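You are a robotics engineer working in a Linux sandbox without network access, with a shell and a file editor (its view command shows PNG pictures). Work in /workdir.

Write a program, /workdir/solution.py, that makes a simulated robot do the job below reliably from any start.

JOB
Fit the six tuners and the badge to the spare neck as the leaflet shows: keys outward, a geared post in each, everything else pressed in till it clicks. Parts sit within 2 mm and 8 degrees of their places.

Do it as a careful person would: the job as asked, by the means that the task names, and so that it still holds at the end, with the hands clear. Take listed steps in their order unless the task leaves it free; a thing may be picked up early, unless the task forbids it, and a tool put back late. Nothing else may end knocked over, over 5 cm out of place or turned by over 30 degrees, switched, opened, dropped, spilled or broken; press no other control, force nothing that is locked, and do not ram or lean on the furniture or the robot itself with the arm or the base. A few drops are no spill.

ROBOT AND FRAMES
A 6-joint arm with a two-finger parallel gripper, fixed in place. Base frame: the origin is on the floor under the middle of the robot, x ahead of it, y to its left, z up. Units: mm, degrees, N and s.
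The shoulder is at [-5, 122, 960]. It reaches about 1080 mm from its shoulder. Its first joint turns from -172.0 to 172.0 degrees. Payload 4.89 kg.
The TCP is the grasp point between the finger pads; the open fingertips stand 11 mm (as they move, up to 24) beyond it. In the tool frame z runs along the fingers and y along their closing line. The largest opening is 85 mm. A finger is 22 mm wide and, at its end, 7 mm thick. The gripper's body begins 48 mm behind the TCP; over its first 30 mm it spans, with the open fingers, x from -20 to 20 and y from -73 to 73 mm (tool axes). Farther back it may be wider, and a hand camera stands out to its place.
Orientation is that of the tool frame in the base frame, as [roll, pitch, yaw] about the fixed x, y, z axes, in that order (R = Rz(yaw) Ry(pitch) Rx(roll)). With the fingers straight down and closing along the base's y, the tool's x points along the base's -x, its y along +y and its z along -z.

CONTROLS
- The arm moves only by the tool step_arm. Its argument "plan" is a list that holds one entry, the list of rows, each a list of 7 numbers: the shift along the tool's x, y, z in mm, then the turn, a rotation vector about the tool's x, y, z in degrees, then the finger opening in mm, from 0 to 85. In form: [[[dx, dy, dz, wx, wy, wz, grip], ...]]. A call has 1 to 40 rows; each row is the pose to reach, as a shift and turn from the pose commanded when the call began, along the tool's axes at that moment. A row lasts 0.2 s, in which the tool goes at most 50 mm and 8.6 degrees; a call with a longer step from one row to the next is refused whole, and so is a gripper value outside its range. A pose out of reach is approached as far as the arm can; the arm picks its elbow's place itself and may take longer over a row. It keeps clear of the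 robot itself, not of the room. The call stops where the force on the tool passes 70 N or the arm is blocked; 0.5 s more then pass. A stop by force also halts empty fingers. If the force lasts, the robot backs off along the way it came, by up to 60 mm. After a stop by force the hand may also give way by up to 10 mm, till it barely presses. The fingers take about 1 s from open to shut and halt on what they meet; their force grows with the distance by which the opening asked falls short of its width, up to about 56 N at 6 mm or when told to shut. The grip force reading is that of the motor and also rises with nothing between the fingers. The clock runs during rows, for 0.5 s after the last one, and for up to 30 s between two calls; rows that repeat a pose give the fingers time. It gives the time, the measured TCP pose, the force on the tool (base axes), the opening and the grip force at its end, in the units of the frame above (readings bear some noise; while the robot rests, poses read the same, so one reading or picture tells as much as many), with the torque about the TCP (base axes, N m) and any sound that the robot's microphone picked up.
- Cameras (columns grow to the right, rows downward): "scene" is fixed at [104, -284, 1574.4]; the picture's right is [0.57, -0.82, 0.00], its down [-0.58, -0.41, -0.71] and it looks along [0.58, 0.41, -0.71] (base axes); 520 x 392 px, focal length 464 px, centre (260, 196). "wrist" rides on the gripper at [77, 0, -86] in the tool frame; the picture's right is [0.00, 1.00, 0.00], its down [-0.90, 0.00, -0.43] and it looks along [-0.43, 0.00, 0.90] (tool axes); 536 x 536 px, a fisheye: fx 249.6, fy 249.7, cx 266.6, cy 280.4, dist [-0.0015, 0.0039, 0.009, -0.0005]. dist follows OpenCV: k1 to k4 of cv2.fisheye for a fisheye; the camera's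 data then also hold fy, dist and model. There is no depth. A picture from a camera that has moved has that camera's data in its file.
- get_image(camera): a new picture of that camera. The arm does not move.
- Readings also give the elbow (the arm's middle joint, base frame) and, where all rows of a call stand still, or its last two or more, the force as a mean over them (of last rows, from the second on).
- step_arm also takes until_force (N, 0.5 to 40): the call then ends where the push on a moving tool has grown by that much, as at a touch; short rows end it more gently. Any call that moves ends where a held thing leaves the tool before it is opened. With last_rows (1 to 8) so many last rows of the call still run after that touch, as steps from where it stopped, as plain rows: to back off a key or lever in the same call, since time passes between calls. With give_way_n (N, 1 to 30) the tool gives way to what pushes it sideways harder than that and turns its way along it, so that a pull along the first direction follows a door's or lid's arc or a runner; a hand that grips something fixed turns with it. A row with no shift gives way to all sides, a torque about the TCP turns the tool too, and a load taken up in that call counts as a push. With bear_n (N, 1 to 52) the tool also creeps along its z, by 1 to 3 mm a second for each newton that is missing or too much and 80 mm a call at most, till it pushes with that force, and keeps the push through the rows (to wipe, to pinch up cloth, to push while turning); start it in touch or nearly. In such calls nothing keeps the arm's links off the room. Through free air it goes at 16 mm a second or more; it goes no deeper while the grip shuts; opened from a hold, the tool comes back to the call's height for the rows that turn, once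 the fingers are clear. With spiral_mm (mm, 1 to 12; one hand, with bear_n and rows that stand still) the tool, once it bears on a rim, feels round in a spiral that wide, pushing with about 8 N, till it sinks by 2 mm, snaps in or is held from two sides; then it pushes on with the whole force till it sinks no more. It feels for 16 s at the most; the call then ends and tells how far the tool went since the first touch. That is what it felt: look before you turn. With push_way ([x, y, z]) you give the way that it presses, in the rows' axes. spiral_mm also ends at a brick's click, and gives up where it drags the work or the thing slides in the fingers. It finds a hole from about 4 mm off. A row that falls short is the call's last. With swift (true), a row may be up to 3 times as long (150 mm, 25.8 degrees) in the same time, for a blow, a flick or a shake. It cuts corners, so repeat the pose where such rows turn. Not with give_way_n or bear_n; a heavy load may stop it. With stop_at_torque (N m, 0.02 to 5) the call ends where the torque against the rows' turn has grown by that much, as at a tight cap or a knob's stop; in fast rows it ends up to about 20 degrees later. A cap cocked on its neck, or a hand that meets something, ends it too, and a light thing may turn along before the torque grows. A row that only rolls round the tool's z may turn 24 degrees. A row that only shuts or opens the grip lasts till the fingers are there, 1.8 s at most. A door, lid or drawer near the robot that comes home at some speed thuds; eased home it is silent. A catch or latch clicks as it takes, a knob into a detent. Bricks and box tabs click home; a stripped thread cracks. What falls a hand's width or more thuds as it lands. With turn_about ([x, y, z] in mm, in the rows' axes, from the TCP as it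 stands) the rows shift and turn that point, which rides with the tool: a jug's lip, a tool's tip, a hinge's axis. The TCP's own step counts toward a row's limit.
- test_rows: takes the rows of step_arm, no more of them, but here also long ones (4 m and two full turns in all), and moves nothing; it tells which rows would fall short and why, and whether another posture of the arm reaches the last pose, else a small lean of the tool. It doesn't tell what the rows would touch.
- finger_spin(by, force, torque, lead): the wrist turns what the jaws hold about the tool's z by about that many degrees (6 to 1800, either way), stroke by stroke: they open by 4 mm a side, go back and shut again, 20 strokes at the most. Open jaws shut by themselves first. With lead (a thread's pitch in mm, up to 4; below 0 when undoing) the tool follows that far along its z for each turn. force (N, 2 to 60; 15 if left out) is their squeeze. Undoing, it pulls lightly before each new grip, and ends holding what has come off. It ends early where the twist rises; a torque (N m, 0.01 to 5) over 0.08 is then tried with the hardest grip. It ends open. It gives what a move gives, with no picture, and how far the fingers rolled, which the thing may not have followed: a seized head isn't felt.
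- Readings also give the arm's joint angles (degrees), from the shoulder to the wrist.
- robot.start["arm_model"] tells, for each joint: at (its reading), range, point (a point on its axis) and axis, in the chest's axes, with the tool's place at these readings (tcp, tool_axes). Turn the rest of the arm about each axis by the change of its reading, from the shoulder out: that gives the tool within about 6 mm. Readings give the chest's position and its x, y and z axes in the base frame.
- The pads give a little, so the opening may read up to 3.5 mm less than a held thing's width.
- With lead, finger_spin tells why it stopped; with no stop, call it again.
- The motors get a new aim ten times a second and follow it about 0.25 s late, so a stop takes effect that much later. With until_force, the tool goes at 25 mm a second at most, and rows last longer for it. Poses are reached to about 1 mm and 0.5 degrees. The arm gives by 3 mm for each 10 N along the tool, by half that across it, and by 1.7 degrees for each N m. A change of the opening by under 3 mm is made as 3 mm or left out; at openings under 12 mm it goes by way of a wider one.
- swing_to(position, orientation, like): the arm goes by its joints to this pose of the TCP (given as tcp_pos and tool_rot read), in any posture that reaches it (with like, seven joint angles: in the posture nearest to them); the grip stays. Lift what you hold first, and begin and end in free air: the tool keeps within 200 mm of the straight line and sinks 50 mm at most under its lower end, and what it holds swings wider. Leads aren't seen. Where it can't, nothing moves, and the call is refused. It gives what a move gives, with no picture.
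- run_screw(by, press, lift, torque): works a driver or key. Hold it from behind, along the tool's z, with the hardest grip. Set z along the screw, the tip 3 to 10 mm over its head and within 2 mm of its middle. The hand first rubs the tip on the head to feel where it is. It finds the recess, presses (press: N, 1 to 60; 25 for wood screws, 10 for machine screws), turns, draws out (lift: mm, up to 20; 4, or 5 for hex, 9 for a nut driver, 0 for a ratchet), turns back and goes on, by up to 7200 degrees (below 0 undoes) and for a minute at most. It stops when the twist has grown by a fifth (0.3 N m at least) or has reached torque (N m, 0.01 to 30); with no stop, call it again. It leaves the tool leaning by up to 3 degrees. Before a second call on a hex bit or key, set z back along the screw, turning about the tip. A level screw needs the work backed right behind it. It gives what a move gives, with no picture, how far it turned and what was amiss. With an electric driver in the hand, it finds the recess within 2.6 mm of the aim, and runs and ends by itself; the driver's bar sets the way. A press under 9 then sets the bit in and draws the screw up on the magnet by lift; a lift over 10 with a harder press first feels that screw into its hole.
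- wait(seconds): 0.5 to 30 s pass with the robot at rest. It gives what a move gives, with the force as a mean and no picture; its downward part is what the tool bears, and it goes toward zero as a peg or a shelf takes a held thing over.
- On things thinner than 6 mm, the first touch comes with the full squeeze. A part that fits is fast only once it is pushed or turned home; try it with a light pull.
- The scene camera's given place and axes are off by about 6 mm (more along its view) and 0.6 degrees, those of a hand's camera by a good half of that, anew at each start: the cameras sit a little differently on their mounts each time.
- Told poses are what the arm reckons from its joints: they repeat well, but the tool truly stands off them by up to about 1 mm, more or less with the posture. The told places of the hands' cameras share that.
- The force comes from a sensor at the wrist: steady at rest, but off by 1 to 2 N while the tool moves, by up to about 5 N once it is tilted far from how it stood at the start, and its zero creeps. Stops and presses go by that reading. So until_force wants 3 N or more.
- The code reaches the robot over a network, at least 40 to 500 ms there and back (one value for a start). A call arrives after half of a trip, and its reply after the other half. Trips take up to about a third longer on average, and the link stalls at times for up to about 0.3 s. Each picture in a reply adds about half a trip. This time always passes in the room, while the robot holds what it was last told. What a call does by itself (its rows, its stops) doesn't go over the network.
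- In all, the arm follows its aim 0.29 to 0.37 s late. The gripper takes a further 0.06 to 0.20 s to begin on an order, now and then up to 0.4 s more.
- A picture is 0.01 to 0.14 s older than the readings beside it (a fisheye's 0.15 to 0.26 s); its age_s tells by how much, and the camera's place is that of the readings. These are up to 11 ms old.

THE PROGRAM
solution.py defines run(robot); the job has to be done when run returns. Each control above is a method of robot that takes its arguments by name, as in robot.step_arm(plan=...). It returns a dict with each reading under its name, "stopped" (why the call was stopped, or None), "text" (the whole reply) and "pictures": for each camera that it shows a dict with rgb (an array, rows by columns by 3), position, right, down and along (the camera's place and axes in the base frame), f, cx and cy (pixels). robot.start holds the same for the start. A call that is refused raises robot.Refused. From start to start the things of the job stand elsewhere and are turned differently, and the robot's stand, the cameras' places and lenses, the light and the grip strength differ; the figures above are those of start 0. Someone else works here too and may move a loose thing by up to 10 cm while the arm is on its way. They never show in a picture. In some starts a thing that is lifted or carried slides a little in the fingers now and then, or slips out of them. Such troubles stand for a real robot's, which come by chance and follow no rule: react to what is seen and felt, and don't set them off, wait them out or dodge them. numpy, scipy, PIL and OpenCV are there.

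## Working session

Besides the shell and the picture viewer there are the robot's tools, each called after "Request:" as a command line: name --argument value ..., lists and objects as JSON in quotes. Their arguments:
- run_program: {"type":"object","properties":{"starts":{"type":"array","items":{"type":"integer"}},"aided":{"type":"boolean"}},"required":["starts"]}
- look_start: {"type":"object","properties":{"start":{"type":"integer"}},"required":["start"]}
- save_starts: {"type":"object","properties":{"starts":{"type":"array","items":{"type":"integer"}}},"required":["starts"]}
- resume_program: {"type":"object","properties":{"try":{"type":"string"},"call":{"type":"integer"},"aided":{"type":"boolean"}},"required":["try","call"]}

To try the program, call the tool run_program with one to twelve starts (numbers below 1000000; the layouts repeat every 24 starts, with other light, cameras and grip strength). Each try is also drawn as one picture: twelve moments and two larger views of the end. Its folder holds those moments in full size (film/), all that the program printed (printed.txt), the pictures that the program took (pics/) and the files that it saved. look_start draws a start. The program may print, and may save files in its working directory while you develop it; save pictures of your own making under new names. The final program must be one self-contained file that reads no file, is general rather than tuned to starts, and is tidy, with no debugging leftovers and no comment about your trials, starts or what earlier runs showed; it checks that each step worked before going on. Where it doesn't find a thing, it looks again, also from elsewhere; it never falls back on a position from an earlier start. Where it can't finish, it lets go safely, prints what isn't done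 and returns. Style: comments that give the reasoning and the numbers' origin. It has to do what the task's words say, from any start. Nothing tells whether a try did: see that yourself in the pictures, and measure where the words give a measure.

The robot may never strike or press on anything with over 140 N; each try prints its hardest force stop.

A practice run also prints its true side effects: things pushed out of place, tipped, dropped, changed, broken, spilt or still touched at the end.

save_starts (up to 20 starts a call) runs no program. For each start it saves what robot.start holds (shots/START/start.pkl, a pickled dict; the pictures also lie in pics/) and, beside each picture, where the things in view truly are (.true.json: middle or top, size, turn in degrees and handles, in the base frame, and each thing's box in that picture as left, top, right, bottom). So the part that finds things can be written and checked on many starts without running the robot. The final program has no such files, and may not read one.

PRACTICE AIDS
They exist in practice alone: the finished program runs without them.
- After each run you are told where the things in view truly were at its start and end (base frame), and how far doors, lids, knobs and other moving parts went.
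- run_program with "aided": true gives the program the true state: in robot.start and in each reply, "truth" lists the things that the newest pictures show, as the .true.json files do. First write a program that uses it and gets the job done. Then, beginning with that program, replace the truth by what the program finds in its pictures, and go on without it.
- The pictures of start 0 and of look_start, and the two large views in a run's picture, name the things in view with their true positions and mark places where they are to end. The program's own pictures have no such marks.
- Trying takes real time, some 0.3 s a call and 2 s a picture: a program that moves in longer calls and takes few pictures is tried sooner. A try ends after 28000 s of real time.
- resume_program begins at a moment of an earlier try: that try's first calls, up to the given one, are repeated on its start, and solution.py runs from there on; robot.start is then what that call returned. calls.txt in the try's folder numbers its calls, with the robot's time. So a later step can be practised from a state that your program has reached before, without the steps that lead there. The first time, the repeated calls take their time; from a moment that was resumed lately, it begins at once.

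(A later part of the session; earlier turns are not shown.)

Request:
run_program --starts '[320,276,277,278,279,280,282,283,284,285,286,287]' --aided true

```text
start 320: the program ran to its end; ended at 1433 s after 529 calls; force stops 0; side effects: none; picture: runs/042_start320/film.png
truly, at the start (base frame, mm): geared post middle [425.0, -321.0, 762.0], turned 132.0 degrees; geared post middle [535.0, -325.0, 762.0], turned 97.0 degrees; geared post middle [482.0, -592.0, 762.0], turned 4.0 degrees; geared post middle [494.0, -300.0, 762.0], turned -51.0 degrees; geared post middle [538.0, -443.0, 762.0], turned -171.0 degrees; geared post middle [429.0, -594.0, 762.0], turned 64.0 degrees; treble tuner middle [751.0, -106.0, 752.0], turned 77.0 degrees; treble tuner middle [676.0, -180.0, 749.0], turned -29.0 degrees; treble tuner middle [565.0, -180.0, 762.0], turned -135.0 degrees; bass tuner middle [793.0, -39.0, 750.0], turned -133.0 degrees; bass tuner middle [832.0, 72.0, 752.0], turned 91.0 degrees; bass tuner middle [608.0, -250.0, 750.0], turned -46.0 degrees; tuner cap middle [336.0, -374.0, 763.0], turned -135.0 degrees; tuner cap middle [367.0, -405.0, 763.0], turned -135.0 degrees; tuner cap middle [397.0, -435.0, 763.0], turned -135.0 degrees; tuner cap middle [428.0, -465.0, 763.0], turned -135.0 degrees
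truly, at the end (base frame, mm): treble tuner middle [637.0, -359.0, 792.0], turned -136.0 degrees; treble tuner middle [668.0, -327.0, 792.0], turned -133.0 degrees; treble tuner middle [606.0, -390.0, 792.0], turned -136.0 degrees; bass tuner middle [581.0, -304.0, 792.0], turned -133.0 degrees; bass tuner middle [613.0, -272.0, 792.0], turned -135.0 degrees; bass tuner middle [550.0, -335.0, 792.0], turned -134.0 degrees; tuner cap middle [658.0, -313.0, 803.0], turned -135.0 degrees; tuner cap middle [627.0, -344.0, 803.0], turned -150.0 degrees; tuner cap middle [627.0, -282.0, 803.0], turned -150.0 degrees; tuner cap middle [596.0, -375.0, 803.0], turned -150.0 degrees; tuner cap middle [565.0, -344.0, 803.0], turned -165.0 degrees; tuner cap middle [596.0, -313.0, 803.0], turned -165.0 degrees; pearl badge middle [553.0, -387.0, 789.0], turned 44.0 degrees; badge holder middle [460.0, -261.0, 747.0], turned -135.0 degrees; gear holder middle [430.0, -433.0, 760.0], turned -135.0 degrees; leaflet middle [775.0, -499.0, 873.0], turned -139.0 degrees
All parts are fitted.

start 276: the program ran to its end; ended at 1600 s after 580 calls; force stops 0; side effects: none; picture: runs/042_start276/film.png
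truly, at the start (base frame, mm): geared post middle [585.0, -313.0, 762.0], turned -177.0 degrees; geared post middle [633.0, -187.0, 762.0], turned -12.0 degrees; geared post middle [462.0, -385.0, 762.0], turned 137.0 degrees; geared post middle [591.0, -239.0, 762.0], turned 97.0 degrees; geared post middle [728.0, -549.0, 762.0], turned -28.0 degrees; geared post middle [392.0, -497.0, 762.0], turned -39.0 degrees; treble tuner middle [607.0, -431.0, 752.0], turned -161.0 degrees; treble tuner middle [741.0, -216.0, 762.0], turned -135.0 degrees; treble tuner middle [900.0, -189.0, 752.0], turned -13.0 degrees; bass tuner middle [1008.0, -19.0, 750.0], turned -174.0 degrees; bass tuner middle [798.0, -457.0, 752.0], turned -58.0 degrees; bass tuner middle [682.0, -227.0, 762.0], turned -135.0 degrees; tuner cap middle [446.0, -476.0, 763.0], turned -131.0 degrees; tuner cap middle [479.0, -504.0, 763.0], turned -131.0 degrees; tuner cap middle [511.0, -532.0, 763.0], turned -131.0 degrees; tuner cap middle [544.0, -560.0, 763.0], turned -131.0 degrees
truly, at the end (base frame, mm): treble tuner middle [712.0, -496.0, 792.0], turned -135.0 degrees; treble tuner middle [743.0, -465.0, 792.0], turned -136.0 degrees; treble tuner middle [774.0, -434.0, 792.0], turned -135.0 degrees; bass tuner middle [656.0, -441.0, 792.0], turned -134.0 degrees; bass tuner middle [718.0, -379.0, 792.0], turned -133.0 degrees; bass tuner middle [688.0, -410.0, 792.0], turned -134.0 degrees; tuner cap middle [702.0, -482.0, 803.0], turned -140.0 degrees; tuner cap middle [733.0, -450.0, 803.0], turned -134.0 degrees; tuner cap middle [733.0, -388.0, 803.0], turned -149.0 degrees; tuner cap middle [671.0, -450.0, 803.0], turned -134.0 degrees; tuner cap middle [764.0, -419.0, 803.0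], turned -164.0 degrees; tuner cap middle [702.0, -419.0, 803.0], turned -148.0 degrees; pearl badge middle [659.0, -494.0, 789.0], turned 90.0 degrees; badge holder middle [566.0, -368.0, 747.0], turned -135.0 degrees; gear holder middle [543.0, -527.0, 760.0], turned -131.0 degrees; tuner holder middle [750.0, -184.0, 750.0], turned -135.0 degrees
Setback: the treble tuner is not in the fingers as it should be.
All parts are fitted.

start 277: the program ran to its end; ended at 1457 s after 539 calls; force stops 0; side effects: none; picture: runs/042_start277/film.png
truly, at the start (base frame, mm): geared post middle [699.0, 529.0, 762.0], turned -69.0 degrees; geared post middle [656.0, 570.0, 762.0], turned 100.0 degrees; geared post middle [688.0, 384.0, 762.0], turned 30.0 degrees; geared post middle [454.0, 808.0, 762.0], turned 90.0 degrees; geared post middle [641.0, 376.0, 762.0], turned 63.0 degrees; geared post middle [385.0, 616.0, 762.0], turned 120.0 degrees; treble tuner middle [57.0, 838.0, 750.0], turned 143.0 degrees; treble tuner middle [270.0, 614.0, 762.0], turned -47.0 degrees; treble tuner middle [438.0, 733.0, 752.0], turned 3.0 degrees; bass tuner middle [176.0, 664.0, 762.0], turned -47.0 degrees; bass tuner middle [164.0, 839.0, 752.0], turned 129.0 degrees; bass tuner middle [248.0, 747.0, 752.0], turned -134.0 degrees; tuner cap middle [475.0, 339.0, 763.0], turned -47.0 degrees; tuner cap middle [506.0, 369.0, 763.0], turned -47.0 degrees; tuner cap middle [538.0, 398.0, 763.0], turned -47.0 degrees; tuner cap middle [569.0, 428.0, 763.0], turned -47.0 degrees
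truly, at the end (base frame, mm): treble tuner middle [469.0, 668.0, 792.0], turned -44.0 degrees; treble tuner middle [500.0, 637.0, 792.0], turned -44.0 degrees; treble tuner middle [532.0, 605.0, 792.0], turned -46.0 degrees; bass tuner middle [445.0, 582.0, 792.0], turned -45.0 degrees; bass tuner middle [414.0, 613.0, 792.0], turned -44.0 degrees; bass tuner middle [476.0, 551.0, 792.0], turned -45.0 degrees; tuner cap middle [424.0, 627.0, 803.0], turned -61.0 degrees; tuner cap middle [486.0, 565.0, 803.0], turned -93.0 degrees; tuner cap middle [455.0, 596.0, 803.0], turned -61.0 degrees; tuner cap middle [455.0, 658.0, 803.0], turned -62.0 degrees; tuner cap middle [517.0, 596.0, 803.0], turned -62.0 degrees; tuner cap middle [486.0, 627.0, 803.0], turned -46.0 degrees; pearl badge middle [529.0, 553.0, 789.0], turned -150.0 degrees; badge holder middle [403.0, 460.0, 747.0], turned -45.0 degrees; gear holder middle [536.0, 431.0, 760.0], turned -47.0 degrees; tuner holder middle [238.0, 623.0, 750.0], turned -47.0 degrees
Setback: the post does not go in.
All parts are fitted.

start 278: the program ran to its end; ended at 4285 s after 1736 calls; force stops 0; side effects: none; picture: runs/042_start278/film.png
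truly, at the start (base frame, mm): geared post middle [598.0, 124.0, 762.0], turned -173.0 degrees; geared post middle [818.0, -12.0, 762.0], turned -110.0 degrees; geared post middle [648.0, -11.0, 762.0], turned 100.0 degrees; geared post middle [512.0, -9.0, 762.0], turned 33.0 degrees; geared post middle [936.0, 106.0, 762.0], turned -148.0 degrees; geared post middle [533.0, -126.0, 762.0], turned 54.0 degrees; treble tuner middle [710.0, 433.0, 752.0], turned -80.0 degrees; treble tuner middle [530.0, 490.0, 750.0], turned 2.0 degrees; treble tuner middle [632.0, 180.0, 762.0], turned -90.0 degrees; bass tuner middle [612.0, 535.0, 752.0], turned -157.0 degrees; bass tuner middle [598.0, 330.0, 762.0], turned -90.0 degrees; bass tuner middle [704.0, 146.0, 750.0], turned 1.0 degrees; tuner cap middle [616.0, -115.0, 763.0], turned -90.0 degrees; tuner cap middle [659.0, -115.0, 763.0], turned -90.0 degrees; tuner cap middle [702.0, -116.0, 763.0], turned -90.0 degrees; tuner cap middle [745.0, -116.0, 763.0], turned -90.0 degrees
truly, at the end (base frame, mm): geared post middle [740.0, 144.0, 792.0], turned 105.0 degrees; treble tuner middle [804.0, 96.0, 792.0], turned -91.0 degrees; treble tuner middle [804.0, 140.0, 792.0], turned -91.0 degrees; treble tuner middle [804.0, 53.0, 792.0], turned -90.0 degrees; bass tuner middle [726.0, 97.0, 792.0], turned -92.0 degrees; bass tuner middle [721.0, 144.0, 797.0], turned -101.0 degrees; bass tuner middle [726.0, 52.0, 792.0], turned -90.0 degrees; tuner cap middle [743.0, 56.0, 803.0], turned -105.0 degrees; tuner cap middle [787.0, 100.0, 803.0], turned -105.0 degrees; tuner cap middle [743.0, 100.0, 803.0], turned -120.0 degrees; tuner cap middle [616.0, 555.0, 744.0], turned 125.0 degrees; tuner cap middle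 [787.0, 56.0, 803.0], turned -105.0 degrees; tuner cap middle [787.0, 144.0, 803.0], turned -90.0 degrees; pearl badge middle [544.0, 93.0, 747.0], turned -116.0 degrees; badge holder middle [610.0, 40.0, 747.0], turned -90.0 degrees; gear holder middle [720.0, -92.0, 760.0], turned -91.0 degrees
Setback: something lies over the cap's place.
Setback: something lies over the cap's place.
Setback: something lies over the cap's place.
Setback: something lies over the cap's place.
Setback: something lies over the cap's place.
Setback: something lies over the cap's place.
Setback: something lies over the cap's place.
Setback: something lies over the cap's place.
Setback: there is no cap where one was expected.
Setback: something lies over the cap's place.
Setback: something lies over the cap's place.
Setback: something lies over the cap's place.
Setback: the cap is not in the fingers as it should be.
Setback: there is no cap where one was expected.
Setback: something lies over the cap's place.
Setback: something lies over the cap's place.
Setback: something lies over the cap's place.
Setback: something lies over the cap's place.
Setback: the cap is not in the fingers as it should be.
Setback: something lies over the cap's place.
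Setback: something lies over the cap's place.
Setback: something lies over the cap's place.
Setback: there is no cap where one was expected.
Setback: something lies over the cap's place.
Setback: something lies over the cap's place.
Stopping: a cap could not be fitted. Not fitted: 1 x cap, 1 x badge.

start 279: the program ran to its end; ended at 1529 s after 539 calls; force stops 0; side effects: none; picture: runs/042_start279/film.png
truly, at the start (base frame, mm): geared post middle [821.0, -271.0, 745.0], turned -105.0 degrees; geared post middle [485.0, -216.0, 762.0], turned 138.0 degrees; geared post middle [398.0, -264.0, 762.0], turned 143.0 degrees; geared post middle [668.0, -593.0, 762.0], turned 148.0 degrees; geared post middle [731.0, -179.0, 762.0], turned 2.0 degrees; geared post middle [499.0, -313.0, 766.0], turned 43.0 degrees; treble tuner middle [828.0, 50.0, 762.0], turned -129.0 degrees; treble tuner middle [970.0, 109.0, 752.0], turned -100.0 degrees; treble tuner middle [764.0, -367.0, 752.0], turned 102.0 degrees; bass tuner middle [770.0, 33.0, 762.0], turned -130.0 degrees; bass tuner middle [855.0, -85.0, 752.0], turned 58.0 degrees; bass tuner middle [640.0, -267.0, 752.0], turned -21.0 degrees; tuner cap middle [427.0, -353.0, 763.0], turned -128.0 degrees; tuner cap middle [461.0, -379.0, 763.0], turned -128.0 degrees; tuner cap middle [495.0, -406.0, 763.0], turned -128.0 degrees; tuner cap middle [529.0, -433.0, 763.0], turned -128.0 degrees
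truly, at the end (base frame, mm): treble tuner middle [774.0, -292.0, 792.0], turned -136.0 degrees; treble tuner middle [743.0, -323.0, 792.0], turned -134.0 degrees; treble tuner middle [712.0, -355.0, 792.0], turned -135.0 degrees; bass tuner middle [687.0, -269.0, 792.0], turned -134.0 degrees; bass tuner middle [719.0, -237.0, 792.0], turned -136.0 degrees; bass tuner middle [657.0, -299.0, 792.0], turned -136.0 degrees; tuner cap middle [671.0, -309.0, 803.0], turned -169.0 degrees; tuner cap middle [702.0, -278.0, 803.0], turned -172.0 degrees; tuner cap middle [733.0, -247.0, 803.0], turned -144.0 degrees; tuner cap middle [764.0, -278.0, 803.0], turned -102.0 degrees; tuner cap middle [733.0, -309.0, 803.0], turned -102.0 degrees; tuner cap middle [702.0, -340.0, 803.0], turned -102.0 degrees; pearl badge middle [659.0, -352.0, 789.0], turned -52.0 degrees; badge holder middle [566.0, -226.0, 747.0], turned -135.0 degrees; gear holder middle [527.0, -400.0, 760.0], turned -128.0 degrees; tuner holder middle [738.0, -33.0, 750.0], turned -129.0 degrees
All parts are fitted.

start 280: the program ran to its end; ended at 1980 s after 673 calls; force stops 0; side effects: none; picture: runs/042_start280/film.png
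truly, at the start (base frame, mm): geared post middle [861.0, -67.0, 762.0], turned -88.0 degrees; geared post middle [931.0, -105.0, 762.0], turned 157.0 degrees; geared post middle [660.0, 27.0, 762.0], turned 8.0 degrees; geared post middle [784.0, 197.0, 762.0], turned 101.0 degrees; geared post middle [958.0, 337.0, 762.0], turned 18.0 degrees; treble tuner middle [809.0, 574.0, 752.0], turned -77.0 degrees; treble tuner middle [727.0, 372.0, 762.0], turned -90.0 degrees; treble tuner middle [727.0, 272.0, 762.0], turned -90.0 degrees; bass tuner middle [804.0, 498.0, 752.0], turned -13.0 degrees; bass tuner middle [795.0, 284.0, 752.0], turned 162.0 degrees; bass tuner middle [616.0, 253.0, 752.0], turned 164.0 degrees; tuner cap middle [706.0, -2.0, 763.0], turned -95.0 degrees; tuner cap middle [749.0, -6.0, 763.0], turned -95.0 degrees; tuner cap middle [792.0, -9.0, 763.0], turned -95.0 degrees; tuner cap middle [835.0, -13.0, 763.0], turned -95.0 degrees; tuner cap middle [878.0, -16.0, 763.0], turned -95.0 degrees
truly, at the end (base frame, mm): treble tuner middle [904.0, 152.0, 792.0], turned -91.0 degrees; treble tuner middle [904.0, 196.0, 792.0], turned -90.0 degrees; treble tuner middle [904.0, 241.0, 792.0], turned -90.0 degrees; bass tuner middle [826.0, 197.0, 792.0], turned -91.0 degrees; bass tuner middle [826.0, 152.0, 792.0], turned -89.0 degrees; bass tuner middle [826.0, 240.0, 792.0], turned -89.0 degrees; tuner cap middle [887.0, 200.0, 803.0], turned -112.0 degrees; tuner cap middle [887.0, 244.0, 803.0], turned -111.0 degrees; tuner cap middle [843.0, 200.0, 803.0], turned -144.0 degrees; tuner cap middle [843.0, 244.0, 803.0], turned -122.0 degrees; tuner cap middle [843.0, 156.0, 803.0], turned -83.0 degrees; tuner cap middle [887.0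, 156.0, 803.0], turned -117.0 degrees; pearl badge middle [865.0, 117.0, 789.0], turned -30.0 degrees; badge holder middle [709.0, 142.0, 747.0], turned -87.0 degrees; gear holder middle [815.0, 14.0, 760.0], turned -95.0 degrees; tuner holder middle [710.0, 400.0, 750.0], turned -90.0 degrees
Setback: the post is not in the fingers as it should be.
Setback: the post is not in the fingers as it should be.
Setback: the post is no longer where it was.
Setback: the post is no longer where it was.
Setback: there is no post where one was expected.
Setback: the post is no longer where it was.
All parts are fitted.

start 282: the program ran to its end; ended at 1782 s after 644 calls; force stops 0; side effects: none; picture: runs/042_start282/film.png
truly, at the start (base frame, mm): geared post middle [743.0, -357.0, 762.0], turned 40.0 degrees; geared post middle [480.0, -224.0, 762.0], turned 68.0 degrees; geared post middle [559.0, -293.0, 762.0], turned 135.0 degrees; geared post middle [771.0, -321.0, 762.0], turned 128.0 degrees; geared post middle [520.0, -542.0, 762.0], turned 42.0 degrees; geared post middle [701.0, -335.0, 762.0], turned -130.0 degrees; treble tuner middle [817.0, -59.0, 752.0], turned -22.0 degrees; treble tuner middle [537.0, -98.0, 750.0], turned 53.0 degrees; treble tuner middle [791.0, -228.0, 750.0], turned -145.0 degrees; bass tuner middle [704.0, -151.0, 750.0], turned -35.0 degrees; bass tuner middle [668.0, 88.0, 752.0], turned 130.0 degrees; bass tuner middle [610.0, -214.0, 750.0], turned -45.0 degrees; tuner cap middle [407.0, -304.0, 763.0], turned -135.0 degrees; tuner cap middle [437.0, -334.0, 763.0], turned -135.0 degrees; tuner cap middle [468.0, -365.0, 763.0], turned -135.0 degrees; tuner cap middle [498.0, -395.0, 763.0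], turned -135.0 degrees
truly, at the end (base frame, mm): treble tuner middle [676.0, -319.0, 792.0], turned -135.0 degrees; treble tuner middle [738.0, -257.0, 792.0], turned -136.0 degrees; treble tuner middle [707.0, -288.0, 792.0], turned -135.0 degrees; bass tuner middle [621.0, -264.0, 792.0], turned -134.0 degrees; bass tuner middle [683.0, -202.0, 792.0], turned -135.0 degrees; bass tuner middle [652.0, -233.0, 792.0], turned -133.0 degrees; tuner cap middle [698.0, -274.0, 803.0], turned -150.0 degrees; tuner cap middle [636.0, -274.0, 803.0], turned -150.0 degrees; tuner cap middle [729.0, -243.0, 803.0], turned -165.0 degrees; tuner cap middle [667.0, -243.0, 803.0], turned -151.0 degrees; tuner cap middle [667.0, -305.0, 803.0], turned -150.0 degrees; tuner cap middle [698.0, -211.0, 803.0], turned -150.0 degrees; pearl badge middle [624.0, -317.0, 789.0], turned 55.0 degrees; badge holder middle [530.0, -191.0, 747.0], turned -135.0 degrees; gear holder middle [500.0, -362.0, 760.0], turned -135.0 degrees; tuner holder middle [714.0, -7.0, 750.0], turned -135.0 degrees
Setback: the treble tuner is not in the fingers as it should be.
Setback: the treble tuner is not in the fingers as it should be.
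All parts are fitted.

start 283: the program ran to its end; ended at 1676 s after 614 calls; force stops 0; side effects: none; picture: runs/042_start283/film.png
truly, at the start (base frame, mm): geared post middle [651.0, 105.0, 762.0], turned 64.0 degrees; geared post middle [800.0, -92.0, 762.0], turned 96.0 degrees; geared post middle [762.0, 300.0, 762.0], turned -15.0 degrees; geared post middle [634.0, 319.0, 762.0], turned -164.0 degrees; geared post middle [813.0, 59.0, 762.0], turned 16.0 degrees; geared post middle [643.0, 141.0, 762.0], turned 139.0 degrees; treble tuner middle [657.0, 512.0, 752.0], turned -67.0 degrees; treble tuner middle [462.0, 455.0, 752.0], turned -154.0 degrees; treble tuner middle [478.0, 270.0, 750.0], turned 7.0 degrees; bass tuner middle [636.0, 441.0, 752.0], turned -179.0 degrees; bass tuner middle [543.0, 422.0, 762.0], turned -90.0 degrees; bass tuner middle [781.0, 243.0, 752.0], turned -168.0 degrees; tuner cap middle [553.0, -27.0, 763.0], turned -90.0 degrees; tuner cap middle [596.0, -27.0, 763.0], turned -90.0 degrees; tuner cap middle [639.0, -27.0, 763.0], turned -90.0 degrees; tuner cap middle [682.0, -27.0, 763.0], turned -90.0 degrees
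truly, at the end (base frame, mm): treble tuner middle [754.0, 153.0, 792.0], turned -90.0 degrees; treble tuner middle [754.0, 241.0, 793.0], turned -90.0 degrees; treble tuner middle [754.0, 196.0, 792.0], turned -90.0 degrees; bass tuner middle [676.0, 196.0, 792.0], turned -89.0 degrees; bass tuner middle [676.0, 240.0, 792.0], turned -89.0 degrees; bass tuner middle [676.0, 153.0, 792.0], turned -90.0 degrees; tuner cap middle [693.0, 244.0, 803.0], turned -105.0 degrees; tuner cap middle [737.0, 200.0, 803.0], turned -106.0 degrees; tuner cap middle [693.0, 200.0, 803.0], turned -105.0 degrees; tuner cap middle [693.0, 156.0, 803.0], turned -135.0 degrees; tuner cap middle [737.0, 156.0, 803.0], turned -120.0 degrees; tuner cap middle [737.0, 244.0, 804.0], turned -90.0 degrees; pearl badge middle [715.0, 117.0, 789.0], turned 165.0 degrees; badge holder middle [560.0, 140.0, 747.0], turned -90.0 degrees; gear holder middle [660.0, -2.0, 760.0], turned -90.0 degrees; tuner holder middle [560.0, 400.0, 750.0], turned -90.0 degrees
Stopping: a part has come loose and does not click again. Not fitted: that part.

start 284: the program ran to its end; ended at 1474 s after 536 calls; force stops 0; side effects: none; picture: runs/042_start284/film.png
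truly, at the start (base frame, mm): geared post middle [791.0, 62.0, 762.0], turned 68.0 degrees; geared post middle [828.0, 174.0, 762.0], turned -170.0 degrees; geared post middle [899.0, -9.0, 762.0], turned 112.0 degrees; geared post middle [565.0, 214.0, 762.0], turned -31.0 degrees; geared post middle [911.0, 46.0, 762.0], turned -55.0 degrees; geared post middle [586.0, 59.0, 762.0], turned 80.0 degrees; treble tuner middle [627.0, 522.0, 762.0], turned -90.0 degrees; treble tuner middle [627.0, 372.0, 762.0], turned -90.0 degrees; treble tuner middle [704.0, 372.0, 752.0], turned 16.0 degrees; bass tuner middle [651.0, 606.0, 752.0], turned -178.0 degrees; bass tuner middle [521.0, 234.0, 750.0], turned -4.0 degrees; bass tuner middle [532.0, 1.0, 750.0], turned -102.0 degrees; tuner cap middle [610.0, -47.0, 763.0], turned -89.0 degrees; tuner cap middle [653.0, -46.0, 763.0], turned -89.0 degrees; tuner cap middle [696.0, -45.0, 763.0], turned -89.0 degrees; tuner cap middle [739.0, -44.0, 763.0], turned -89.0 degrees
truly, at the end (base frame, mm): treble tuner middle [804.0, 153.0, 792.0], turned -90.0 degrees; treble tuner middle [804.0, 197.0, 792.0], turned -89.0 degrees; treble tuner middle [804.0, 240.0, 792.0], turned -91.0 degrees; bass tuner middle [726.0, 152.0, 792.0], turned -88.0 degrees; bass tuner middle [726.0, 240.0, 792.0], turned -89.0 degrees; bass tuner middle [726.0, 197.0, 792.0], turned -92.0 degrees; tuner cap middle [787.0, 156.0, 803.0], turned -104.0 degrees; tuner cap middle [787.0, 200.0, 803.0], turned -92.0 degrees; tuner cap middle [787.0, 244.0, 803.0], turned -103.0 degrees; tuner cap middle [743.0, 156.0, 803.0], turned -119.0 degrees; tuner cap middle [743.0, 244.0, 803.0], turned -104.0 degrees; tuner cap middle [743.0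, 200.0, 803.0], turned -59.0 degrees; pearl badge middle [765.0, 117.0, 789.0], turned 83.0 degrees; badge holder middle [610.0, 140.0, 747.0], turned -90.0 degrees; gear holder middle [717.0, -20.0, 760.0], turned -89.0 degrees; leaflet middle [981.0, 292.0, 873.0], turned -90.0 degrees
All parts are fitted.

start 285: the program ran to its end; ended at 3364 s after 1647 calls; force stops 0; side effects: tn bass1 on the floor; picture: runs/042_start285/film.png
truly, at the start (base frame, mm): geared post middle [770.0, 162.0, 762.0], turned 14.0 degrees; geared post middle [457.0, 164.0, 762.0], turned 64.0 degrees; geared post middle [619.0, 81.0, 762.0], turned 113.0 degrees; geared post middle [937.0, -105.0, 762.0], turned 24.0 degrees; geared post middle [826.0, 64.0, 762.0], turned 159.0 degrees; geared post middle [785.0, 59.0, 762.0], turned -44.0 degrees; treble tuner middle [600.0, 581.0, 752.0], turned -17.0 degrees; treble tuner middle [577.0, 272.0, 762.0], turned -90.0 degrees; treble tuner middle [477.0, 67.0, 750.0], turned 167.0 degrees; bass tuner middle [463.0, 427.0, 752.0], turned 179.0 degrees; bass tuner middle [635.0, 173.0, 752.0], turned 172.0 degrees; bass tuner middle [643.0, 16.0, 750.0], turned 3.0 degrees; tuner cap middle [537.0, -114.0, 763.0], turned -95.0 degrees; tuner cap middle [580.0, -118.0, 763.0], turned -95.0 degrees; tuner cap middle [623.0, -122.0, 763.0], turned -95.0 degrees; tuner cap middle [665.0, -126.0, 763.0], turned -95.0 degrees
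truly, at the end (base frame, mm): geared post middle [770.0, 162.0, 762.0], turned 14.0 degrees; geared post middle [457.0, 164.0, 762.0], turned 64.0 degrees; geared post middle [619.0, 81.0, 762.0], turned 113.0 degrees; geared post middle [937.0, -105.0, 762.0], turned 24.0 degrees; geared post middle [826.0, 64.0, 762.0], turned 159.0 degrees; geared post middle [785.0, 59.0, 762.0], turned -44.0 degrees; treble tuner middle [754.0, 52.0, 792.0], turned -91.0 degrees; treble tuner middle [754.0, 141.0, 792.0], turned -90.0 degrees; treble tuner middle [754.0, 96.0, 792.0], turned -91.0 degrees; bass tuner middle [477.0, 61.0, 10.0], turned 112.0 degrees; bass tuner middle [676.0, 97.0, 792.0], turned -91.0 degrees; bass tuner middle [676.0, 53.0, 792.0], turned -91.0 degrees; tuner cap middle [537.0, -114.0, 763.0], turned -95.0 degrees; tuner cap middle [580.0, -118.0, 763.0], turned -95.0 degrees; tuner cap middle [623.0, -122.0, 763.0], turned -95.0 degrees; tuner cap middle [665.0, -126.0, 763.0], turned -95.0 degrees
Setback: the bass tuner is not in the fingers as it should be.
Setback: there is no bass tuner where one was expected.
Setback: there is no bass tuner where one was expected.
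Setback: no loose bass tuner is to be seen.
Setback: no loose bass tuner is to be seen.
Setback: there is no bass tuner where one was expected.
Setback: there is no bass tuner where one was expected.
Setback: no loose bass tuner is to be seen.
Setback: there is no bass tuner where one was expected.
Setback: there is no bass tuner where one was expected.
Setback: no loose bass tuner is to be seen.
Setback: there is no bass tuner where one was expected.
Setback: there is no bass tuner where one was expected.
Setback: no loose bass tuner is to be seen.
Setback: there is no bass tuner where one was expected.
Setback: there is no bass tuner where one was expected.
Setback: no loose bass tuner is to be seen.
Setback: there is no bass tuner where one was expected.
Setback: there is no bass tuner where one was expected.
Setback: no loose bass tuner is to be seen.
Setback: there is no bass tuner where one was expected.
Setback: there is no bass tuner where one was expected.
Setback: no loose bass tuner is to be seen.
Setback: there is no bass tuner where one was expected.
Setback: there is no bass tuner where one was expected.
Setback: there is no bass tuner where one was expected.
Setback: no loose bass tuner is to be seen.
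Stopping: a bass tuner could not be fitted. Not fitted: 1 x bass tuner, 6 x post, 6 x cap, 1 x badge.

start 286: the program ran to its end; ended at 1836 s after 577 calls; force stops 0; side effects: none; picture: runs/042_start286/film.png
truly, at the start (base frame, mm): geared post middle [637.0, 263.0, 762.0], turned -80.0 degrees; geared post middle [582.0, 77.0, 762.0], turned -148.0 degrees; geared post middle [744.0, 137.0, 762.0], turned -80.0 degrees; geared post middle [632.0, 145.0, 762.0], turned 166.0 degrees; geared post middle [563.0, -1.0, 762.0], turned -147.0 degrees; geared post middle [713.0, 210.0, 762.0], turned -137.0 degrees; treble tuner middle [654.0, 680.0, 750.0], turned 87.0 degrees; treble tuner middle [772.0, 605.0, 752.0], turned 32.0 degrees; treble tuner middle [685.0, 331.0, 762.0], turned -90.0 degrees; bass tuner middle [559.0, 476.0, 752.0], turned 170.0 degrees; bass tuner middle [652.0, 482.0, 762.0], turned -90.0 degrees; bass tuner middle [651.0, 382.0, 762.0], turned -90.0 degrees; tuner cap middle [628.0, 19.0, 763.0], turned -91.0 degrees; tuner cap middle [671.0, 19.0, 763.0], turned -91.0 degrees; tuner cap middle [714.0, 18.0, 763.0], turned -91.0 degrees; tuner cap middle [757.0, 18.0, 763.0], turned -91.0 degrees
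truly, at the end (base frame, mm): treble tuner middle [854.0, 246.0, 792.0], turned -91.0 degrees; treble tuner middle [854.0, 291.0, 792.0], turned -90.0 degrees; treble tuner middle [854.0, 203.0, 792.0], turned -90.0 degrees; bass tuner middle [776.0, 291.0, 792.0], turned -90.0 degrees; bass tuner middle [776.0, 203.0, 792.0], turned -91.0 degrees; bass tuner middle [776.0, 246.0, 792.0], turned -89.0 degrees; tuner cap middle [837.0, 294.0, 803.0], turned -90.0 degrees; tuner cap middle [837.0, 206.0, 803.0], turned -106.0 degrees; tuner cap middle [793.0, 250.0, 803.0], turned -107.0 degrees; tuner cap middle [793.0, 206.0, 803.0], turned -136.0 degrees; tuner cap middle [793.0, 294.0, 803.0], turned -105.0 degrees; tuner cap middle [837.0, 250.0, 803.0], turned -106.0 degrees; pearl badge middle [815.0, 167.0, 789.0], turned 72.0 degrees; badge holder middle [660.0, 190.0, 747.0], turned -90.0 degrees; gear holder middle [736.0, 42.0, 760.0], turned -91.0 degrees; leaflet middle [1029.0, 294.0, 873.0], turned -96.0 degrees
Setback: the treble tuner is not in the fingers as it should be.
Setback: the badge does not go in.
All parts are fitted.

start 287: the program ran to its end; ended at 1380 s after 513 calls; force stops 0; side effects: none; picture: runs/042_start287/film.png
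truly, at the start (base frame, mm): geared post middle [618.0, 40.0, 762.0], turned 42.0 degrees; geared post middle [708.0, -161.0, 762.0], turned 71.0 degrees; geared post middle [583.0, 19.0, 762.0], turned -95.0 degrees; geared post middle [492.0, -53.0, 762.0], turned 60.0 degrees; geared post middle [794.0, 104.0, 762.0], turned 87.0 degrees; geared post middle [552.0, 147.0, 762.0], turned 157.0 degrees; treble tuner middle [574.0, 626.0, 750.0], turned -21.0 degrees; treble tuner middle [639.0, 163.0, 750.0], turned 92.0 degrees; treble tuner middle [655.0, 483.0, 750.0], turned 117.0 degrees; bass tuner middle [659.0, 379.0, 752.0], turned 91.0 degrees; bass tuner middle [464.0, 345.0, 750.0], turned -37.0 degrees; bass tuner middle [468.0, 115.0, 750.0], turned -33.0 degrees; tuner cap middle [541.0, -79.0, 763.0], turned -95.0 degrees; tuner cap middle [584.0, -83.0, 763.0], turned -95.0 degrees; tuner cap middle [627.0, -87.0, 763.0], turned -95.0 degrees; tuner cap middle [670.0, -91.0, 763.0], turned -95.0 degrees
truly, at the end (base frame, mm): treble tuner middle [754.0, 146.0, 792.0], turned -91.0 degrees; treble tuner middle [754.0, 190.0, 792.0], turned -91.0 degrees; treble tuner middle [754.0, 103.0, 792.0], turned -90.0 degrees; bass tuner middle [676.0, 190.0, 792.0], turned -89.0 degrees; bass tuner middle [676.0, 146.0, 792.0], turned -89.0 degrees; bass tuner middle [676.0, 102.0, 792.0], turned -88.0 degrees; tuner cap middle [693.0, 106.0, 803.0], turned -122.0 degrees; tuner cap middle [693.0, 150.0, 803.0], turned -109.0 degrees; tuner cap middle [693.0, 194.0, 803.0], turned -107.0 degrees; tuner cap middle [737.0, 150.0, 803.0], turned -117.0 degrees; tuner cap middle [737.0, 106.0, 803.0], turned -117.0 degrees; tuner cap middle [737.0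, 194.0, 803.0], turned -92.0 degrees; pearl badge middle [715.0, 67.0, 789.0], turned 82.0 degrees; badge holder middle [560.0, 90.0, 747.0], turned -90.0 degrees; gear holder middle [650.0, -65.0, 760.0], turned -95.0 degrees; tuner holder middle [560.0, 350.0, 750.0], turned -90.0 degrees
All parts are fitted.
```

```bash
cd /workdir && ls && md5sum final_041.py solution.py && cat src/*.py | md5sum && wc -l src/*.py && ls runs 2>/dev/null | tail -30
```

```text
D.pkl
D2.pkl
FX.pkl
FX_old.pkl
H.pkl
MF.pkl
__pycache__
cal0.py
det
dev.py
dev_drop.py
dev_pop.py
dev_rec.py
dev_res.py
dev_slip.py
dev_survey.py
dev_x.py
e1.py
e10.py
e11.py
e12.py
e13.py
e14.py
e15.py
e16.py
e17.py
e18.py
e19.py
e2.py
e20.py
e21.py
e22.py
e23.py
e24.py
e25.py
e26.py
e3.py
e4.py
e5.py
e6.py
e7.py
e8.py
e9.py
ed.py
exp0.py
final_041.py
fit0.py
fit1.py
fit2.py
geo.py
ins.py
lg.py
lib.py
lv.py
mkcal.py
mkdet.py
mkres.py
mount0a.npy
mount0b.npy
pics
runs
shots
solution.py
src
src_029
src_030
src_031
src_036
src_037
src_041
start0
t_a.py
t_all.py
t_b.py
t_c.py
t_col.py
t_d.py
t_drop.py
t_e.py
t_f.py
t_fix.py
t_g.py
t_h.py
t_i.py
t_j.py
t_k.py
t_l.py
t_m.py
t_mem.py
t_n.py
t_neck.py
t_o.py
t_p.py
t_parts.py
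t_plan.py
t_post.py
t_q.py
t_r.py
t_reg.py
t_s.py
t_t.py
t_u.py
t_v.py
t_w.py
t_x.py
t_y.py
t_z.py
tr.py
v
9c88855fa34caabc56caee5a16133acb  final_041.py
fa95ce9ba07790b0450f24fa5bf1c72b  solution.py
9c88855fa34caabc56caee5a16133acb  -
     7 src/00_header.py
   107 src/10_base.py
   189 src/20_shapes.py
   114 src/25_things.py
   105 src/30_view.py
   141 src/40_matching.py
   155 src/50_arm.py
    62 src/55_neck.py
   323 src/60_bench.py
   487 src/70_planning.py
   219 src/75_worker.py
   266 src/80_job.py
  2175 total
037_start244
037_start247
037_start257
038_start247
039_start247
040_start247
041_start312
041_start313
041_start314
041_start315
041_start316
041_start317
041_start318
041_start319
041_start320
041_start321
041_start322
041_start323
042_start276
042_start277
042_start278
042_start279
042_start280
042_start282
042_start283
042_start284
042_start285
042_start286
042_start287
042_start320
```

```bash
cd /workdir && cat lv.py && cat src/75_worker.py
```

```text
import sys,re
r=sys.argv[1]; a=int(sys.argv[2]); b=int(sys.argv[3]); pat=sys.argv[4] if len(sys.argv)>4 else None
L=open(f'runs/{r}/dev.log').read().splitlines()
for i,l in enumerate(L):
    if a<=i<b and (pat is None or re.search(pat,l)):
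        l=re.sub(r' +',' ',l).replace("the force on the tool changed by as much as w","touch").replace("it sank and bears again, or is held from two","sank").replace("'until_force'","uf").replace("'bear_n'","bear").replace("'spiral_mm'","sp").replace(' tuner','').replace('[ ','[').replace(' ]',']').replace(' []','').replace("Setback(","(")
        print(i,l.strip().split(' ',1)[-1][:250])


# ---------------------------------------------------------------- the hand's work

def between_pads(kind, frame):
    """A part's frame in the tool's, once the flat pads have centred its round wall."""
    axes = swing(frame[:3, 2], frame[:3, 2] * (1, 0, 1)) @ frame[:3, :3]
    return pose(carry(frame, kind.pivot) * (1, 0, 1) - axes @ kind.pivot, axes)


class Worker:
    """Looking, taking and putting. Each step checks its outcome and raises Setback if it is wrong."""

    def __init__(self, arm, bench):
        self.arm, self.bench, self.planner = arm, bench, Planner(arm, bench)
        self.load, self.width = None, 0  # the part in the hand, in the tool's frame, and its width there
        self.lost = []                   # parts that have gone astray, each where it was last known

    def ill_held(self):
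        # The pads give by up to 3.5 mm.
        return self.load is not None and not -4 < self.arm.width - self.width < 2.5

    def check_load(self):
        if self.ill_held():
            raise Setback(f"the {self.load.shape.name} is not in the fingers as it should be")

    def move(self, *goals):
        stopped = self.arm.move(*goals)
        self.check_load()
        if stopped:
            raise Setback(stopped)

    def feel(self, *goals, force=5, pace=2.0):
        """Creep through the goals until something is touched. Returns how far short of the last that was.

        At 2 mm a row the arm's lag lets it run on by 3 mm, which it yields under 10 N.
        """
        stopped = self.arm.move(*goals, pace=pace, until_force=force)
        self.check_load()
        return np.linalg.norm(self.arm.tool[:3, 3] - goals[-1][:3, 3]) if stopped else 0

    def press(self, force, rows=None, **options):
        """Bear straight down."""
        way = self.arm.aim[:3, :3].T @ -EZ
        self.arm.send([self.arm.aim] * 5 if rows is None else rows, bear_n=force, push_way=way.tolist(), **options)
        self.check_load()

    def travel(self, goal):
        stops = self.planner.route(goal, self.load)
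        if stops is None:
            raise Setback("there is no clear way")
        self.move(*stops)

    def back_off(self):
        """From wherever a step ended, get the hand to a safe height."""
        if self.ill_held():
            # What the fingers hold in free air has only shifted, and is not to be dropped from there.
            width = np.clip(self.arm.width, 0, 85)
            if width > 4 and self.planner.room(self.arm.tool[None], width, self.bench.solids(), 12)[0] > 10:
                self.width = width
            else:
                self.lost.append(self.let_go())
        # After a hard push the arm has up to 27 mm of spring to undo, so the first move may fall short.
        for _ in range(2):
            if self.planner.aloft(self.arm.aim, self.load)[2, 3] > self.arm.aim[2, 3] + 3:
                back = self.arm.aim if self.load else drawn_back(self.arm.aim)
                self.arm.move(back, self.planner.aloft(back, self.load), pace=10)

    def look_at(self, point, distance=72, bearings=(-110, 0, 110)):
        """Views of the point, one along each bearing, as far as they can be had.

        A disc that is seen from one side only looks the same as one tilted the other way.
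        """
        views = []
        for bearing in bearings:
            goal = self.planner.outlook(point, distance, bearing, [view.eye for view in views])
            stops = None if goal is None else self.planner.route(goal)
            if stops:
                self.move(*stops)
                if self.arm.opening < 85:
                    self.arm.grip(85)
                views.append(self.arm.look())
        return views

    def approach(self, thing, plan):
        """Bring the fingers to the planned pose at a loose part. Returns the part's frame as it then shows."""
        kind, back = thing.shape, drawn_back(plan.pick)
        self.arm.grip(gaping(plan.width))
        self.travel(self.planner.aloft(back))
        if self.feel(back, force=8, pace=5) > 3:
            raise Setback(f"something is in the way to the {kind.name}")
        # A last look from this posture cancels the arm's own error, and shows if the part has been moved.
        # One view cannot tell the height, so that is kept.
        score, frame = refine(kind, thing.frame, [self.arm.look()], hiders=self.bench.hiders(thing.middle),
                              slack=(2, 2, 0.02, 0.02, 0.02, 3))
        if score < 0.3 * thing.score:
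            raise Setback(f"the {kind.name} is no longer where it was")
        pick = frame @ inverse(thing.frame) @ plan.pick
        if self.feel(drawn_back(pick, APPROACH / 2), pick) > 3:
            raise Setback(f"the fingers met something on their way to the {kind.name}")
        return frame

    def take(self, thing, plan):
        """Grip a loose part and lift it."""
        kind = thing.shape
        frame = self.approach(thing, plan)
        self.arm.grip(0)
        self.bench.loose.remove(thing)
        held = inverse(self.arm.tool) @ frame
        self.load = Thing(kind, between_pads(kind, held) if plan.on_wall else held, thing.score)
        # The width of any other grip is known to 2 mm only; none is under 5.
        self.width = plan.width if plan.on_wall else np.clip(self.arm.width, max(plan.width - 2, 5), plan.width + 1)
        self.check_load()
        stops = [shifted(self.arm.aim, offset) for offset in self.planner.way_out(thing, self.arm.aim, plan.width)]
        if self.feel(*stops, self.planner.aloft(stops[-1], self.load), force=20, pace=5) > 5:
            self.lost.append(self.let_go())
            raise Setback(f"the {kind.name} is caught on something")

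    def drag(self, thing, plan):
        """Draw a part into the open under the shut fingertips, whose rubber holds it better than the bench does."""
        frame, shift = self.approach(thing, plan), (plan.target - thing.frame)[:3, 3]
        self.press(8)
        self.press(8, self.arm.linkage.path(self.arm.aim, shifted(self.arm.aim, shift), 3))
        self.bench.loose.remove(thing)
        self.bench.loose.append(Thing(thing.shape, shifted(frame, shift), thing.score))
        self.back_off()

    def regard_load(self, doubtful):
        """Measure how the part sits in the fingers, as it may have slid or swivelled.

        Shifts along the line of sight hardly show. The pads let it turn about their closing line and its own axis.
        """
        kind, frame = self.load.shape, self.load.frame
        view, tool = self.arm.look(), self.arm.tool
        sight = unit((self.load.middle - self.arm.mount[:3, 3]) * (1, 0, 1))
        axes = block_diag(*(tool[:3, :3] @ np.array([np.cross(EY, way), EY, way]).T for way in (sight, frame[:3, 2])))
        # A post's faint shaft misleads a wide search, so that waits until there is doubt.
        slips = lattice([0, -3, 3, -6, 6], [0, -8, 8, -16, 16])[:None if doubtful or kind is not POST else 1]
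        fits = [refine(kind, shifted(tool @ swivelled(kind, frame, swivel * EY), slide * axes[:3, 0]), [view],
                       slack=(3, 0.1, 0.5, 0.1, 2 if kind.keyed else 0.5, 5), axes=axes)[1] for slide, swivel in slips]
        # A slip has to fit clearly better than none, the more so the plainer the part's outline is.
        merits = np.array([support(kind, fit, [view]) for fit in fits])
        merits[0] += (0.1 if kind.keyed else 0.6) * abs(merits[0])
        self.load = Thing(kind, between_pads(kind, inverse(tool) @ fits[merits.argmax()]), self.load.score)

    def short_of(self, target):
        """How far the load is over this frame."""
        return (self.arm.tool @ self.load.frame - target)[2, 3]

    def hover(self, target):
        """Carry the load to a safe height over the target frame."""
        over = shifted(target, EZ * (self.load.shape.lead + 6))
        self.travel(self.planner.aloft(over @ inverse(self.load.frame), self.load))

    def lower(self, target):
        """Take the load straight down until it is at the target frame or touches."""
        goal = target @ inverse(self.load.frame)
        self.feel(shifted(goal, EZ * (self.load.shape.lead + 6)), goal)

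    def let_go(self):
        """Open the fingers. Returns the part where it was let go."""
        thing = Thing(self.load.shape, self.arm.tool @ self.load.frame, self.load.score)
        self.load = None
        self.arm.grip(min(gaping(max(self.width, self.arm.width)), 85))
        return thing

    def twist(self, target):
        """Turn a tuner to and fro under a light push until its pin, which allows 1.5 degrees, drops into its hole."""
        pivot = pose((self.arm.tool @ self.load.frame)[:3, 3])
        for by in (2.5, -5, 7.5, -10):
            if not 2.7 < self.short_of(target) < 7.5:
                return
            turns = pose(axes=turn(EZ * by * np.minimum(np.arange(1, 10) / 6, 1)[:, None]))
            self.press(8, pivot @ turns @ inverse(pivot) @ self.arm.aim)

    def insert(self, target, within):
        """Get the load into its hole, to within so many mm of the target frame, feeling round for it if need be."""
        kind = self.load.shape
        for again in (False, True):
            self.hover(target)
            self.regard_load(again)
            self.lower(target)
            # On the hole's rim it is within 3 mm of its lead.
            if self.short_of(target) > kind.lead + 5:
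                self.lost.append(Thing(kind, target))
                raise Setback(f"something lies over the {kind.name}'s place")
            # A harder push on the rim would swivel the part in the fingers.
            if self.short_of(target) > min(within, 3):
                self.press(10, spiral_mm=5 if again else 3)
            if kind.keyed:
                self.twist(target)
            if self.arm.clicked or self.short_of(target) < within:
                return
            self.back_off()
            if not self.load:
                break
        raise Setback(f"the {kind.name} does not go in")

    def set_aside(self, target):
        """Lay the load on the bench, or stand a post in the rack."""
        if self.load.shape is POST and self.bench.in_socket(Thing(POST, target)):
            self.insert(target, 26)
        else:
            self.hover(target)
            self.lower(target)
        self.bench.loose.append(self.let_go())
        self.back_off()

    def tamp(self, thing):
        """Press a part home with the shut fingertips, as a grip slides before a stiff fit gives."""
        touch = self.planner.tamping(carry(thing.frame, EZ * thing.shape.bounds[1, 2]))
        if touch is None:
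            raise Setback(f"there is no room to press the {thing.shape.name} home")
        self.arm.grip(0)
        self.travel(self.planner.aloft(shifted(touch, 10 * EZ)))
        self.feel(touch)
        # The fits take up to 45 N, and the push takes a second to build up.
        self.press(52, [self.arm.aim] * 10)
        self.back_off()
```

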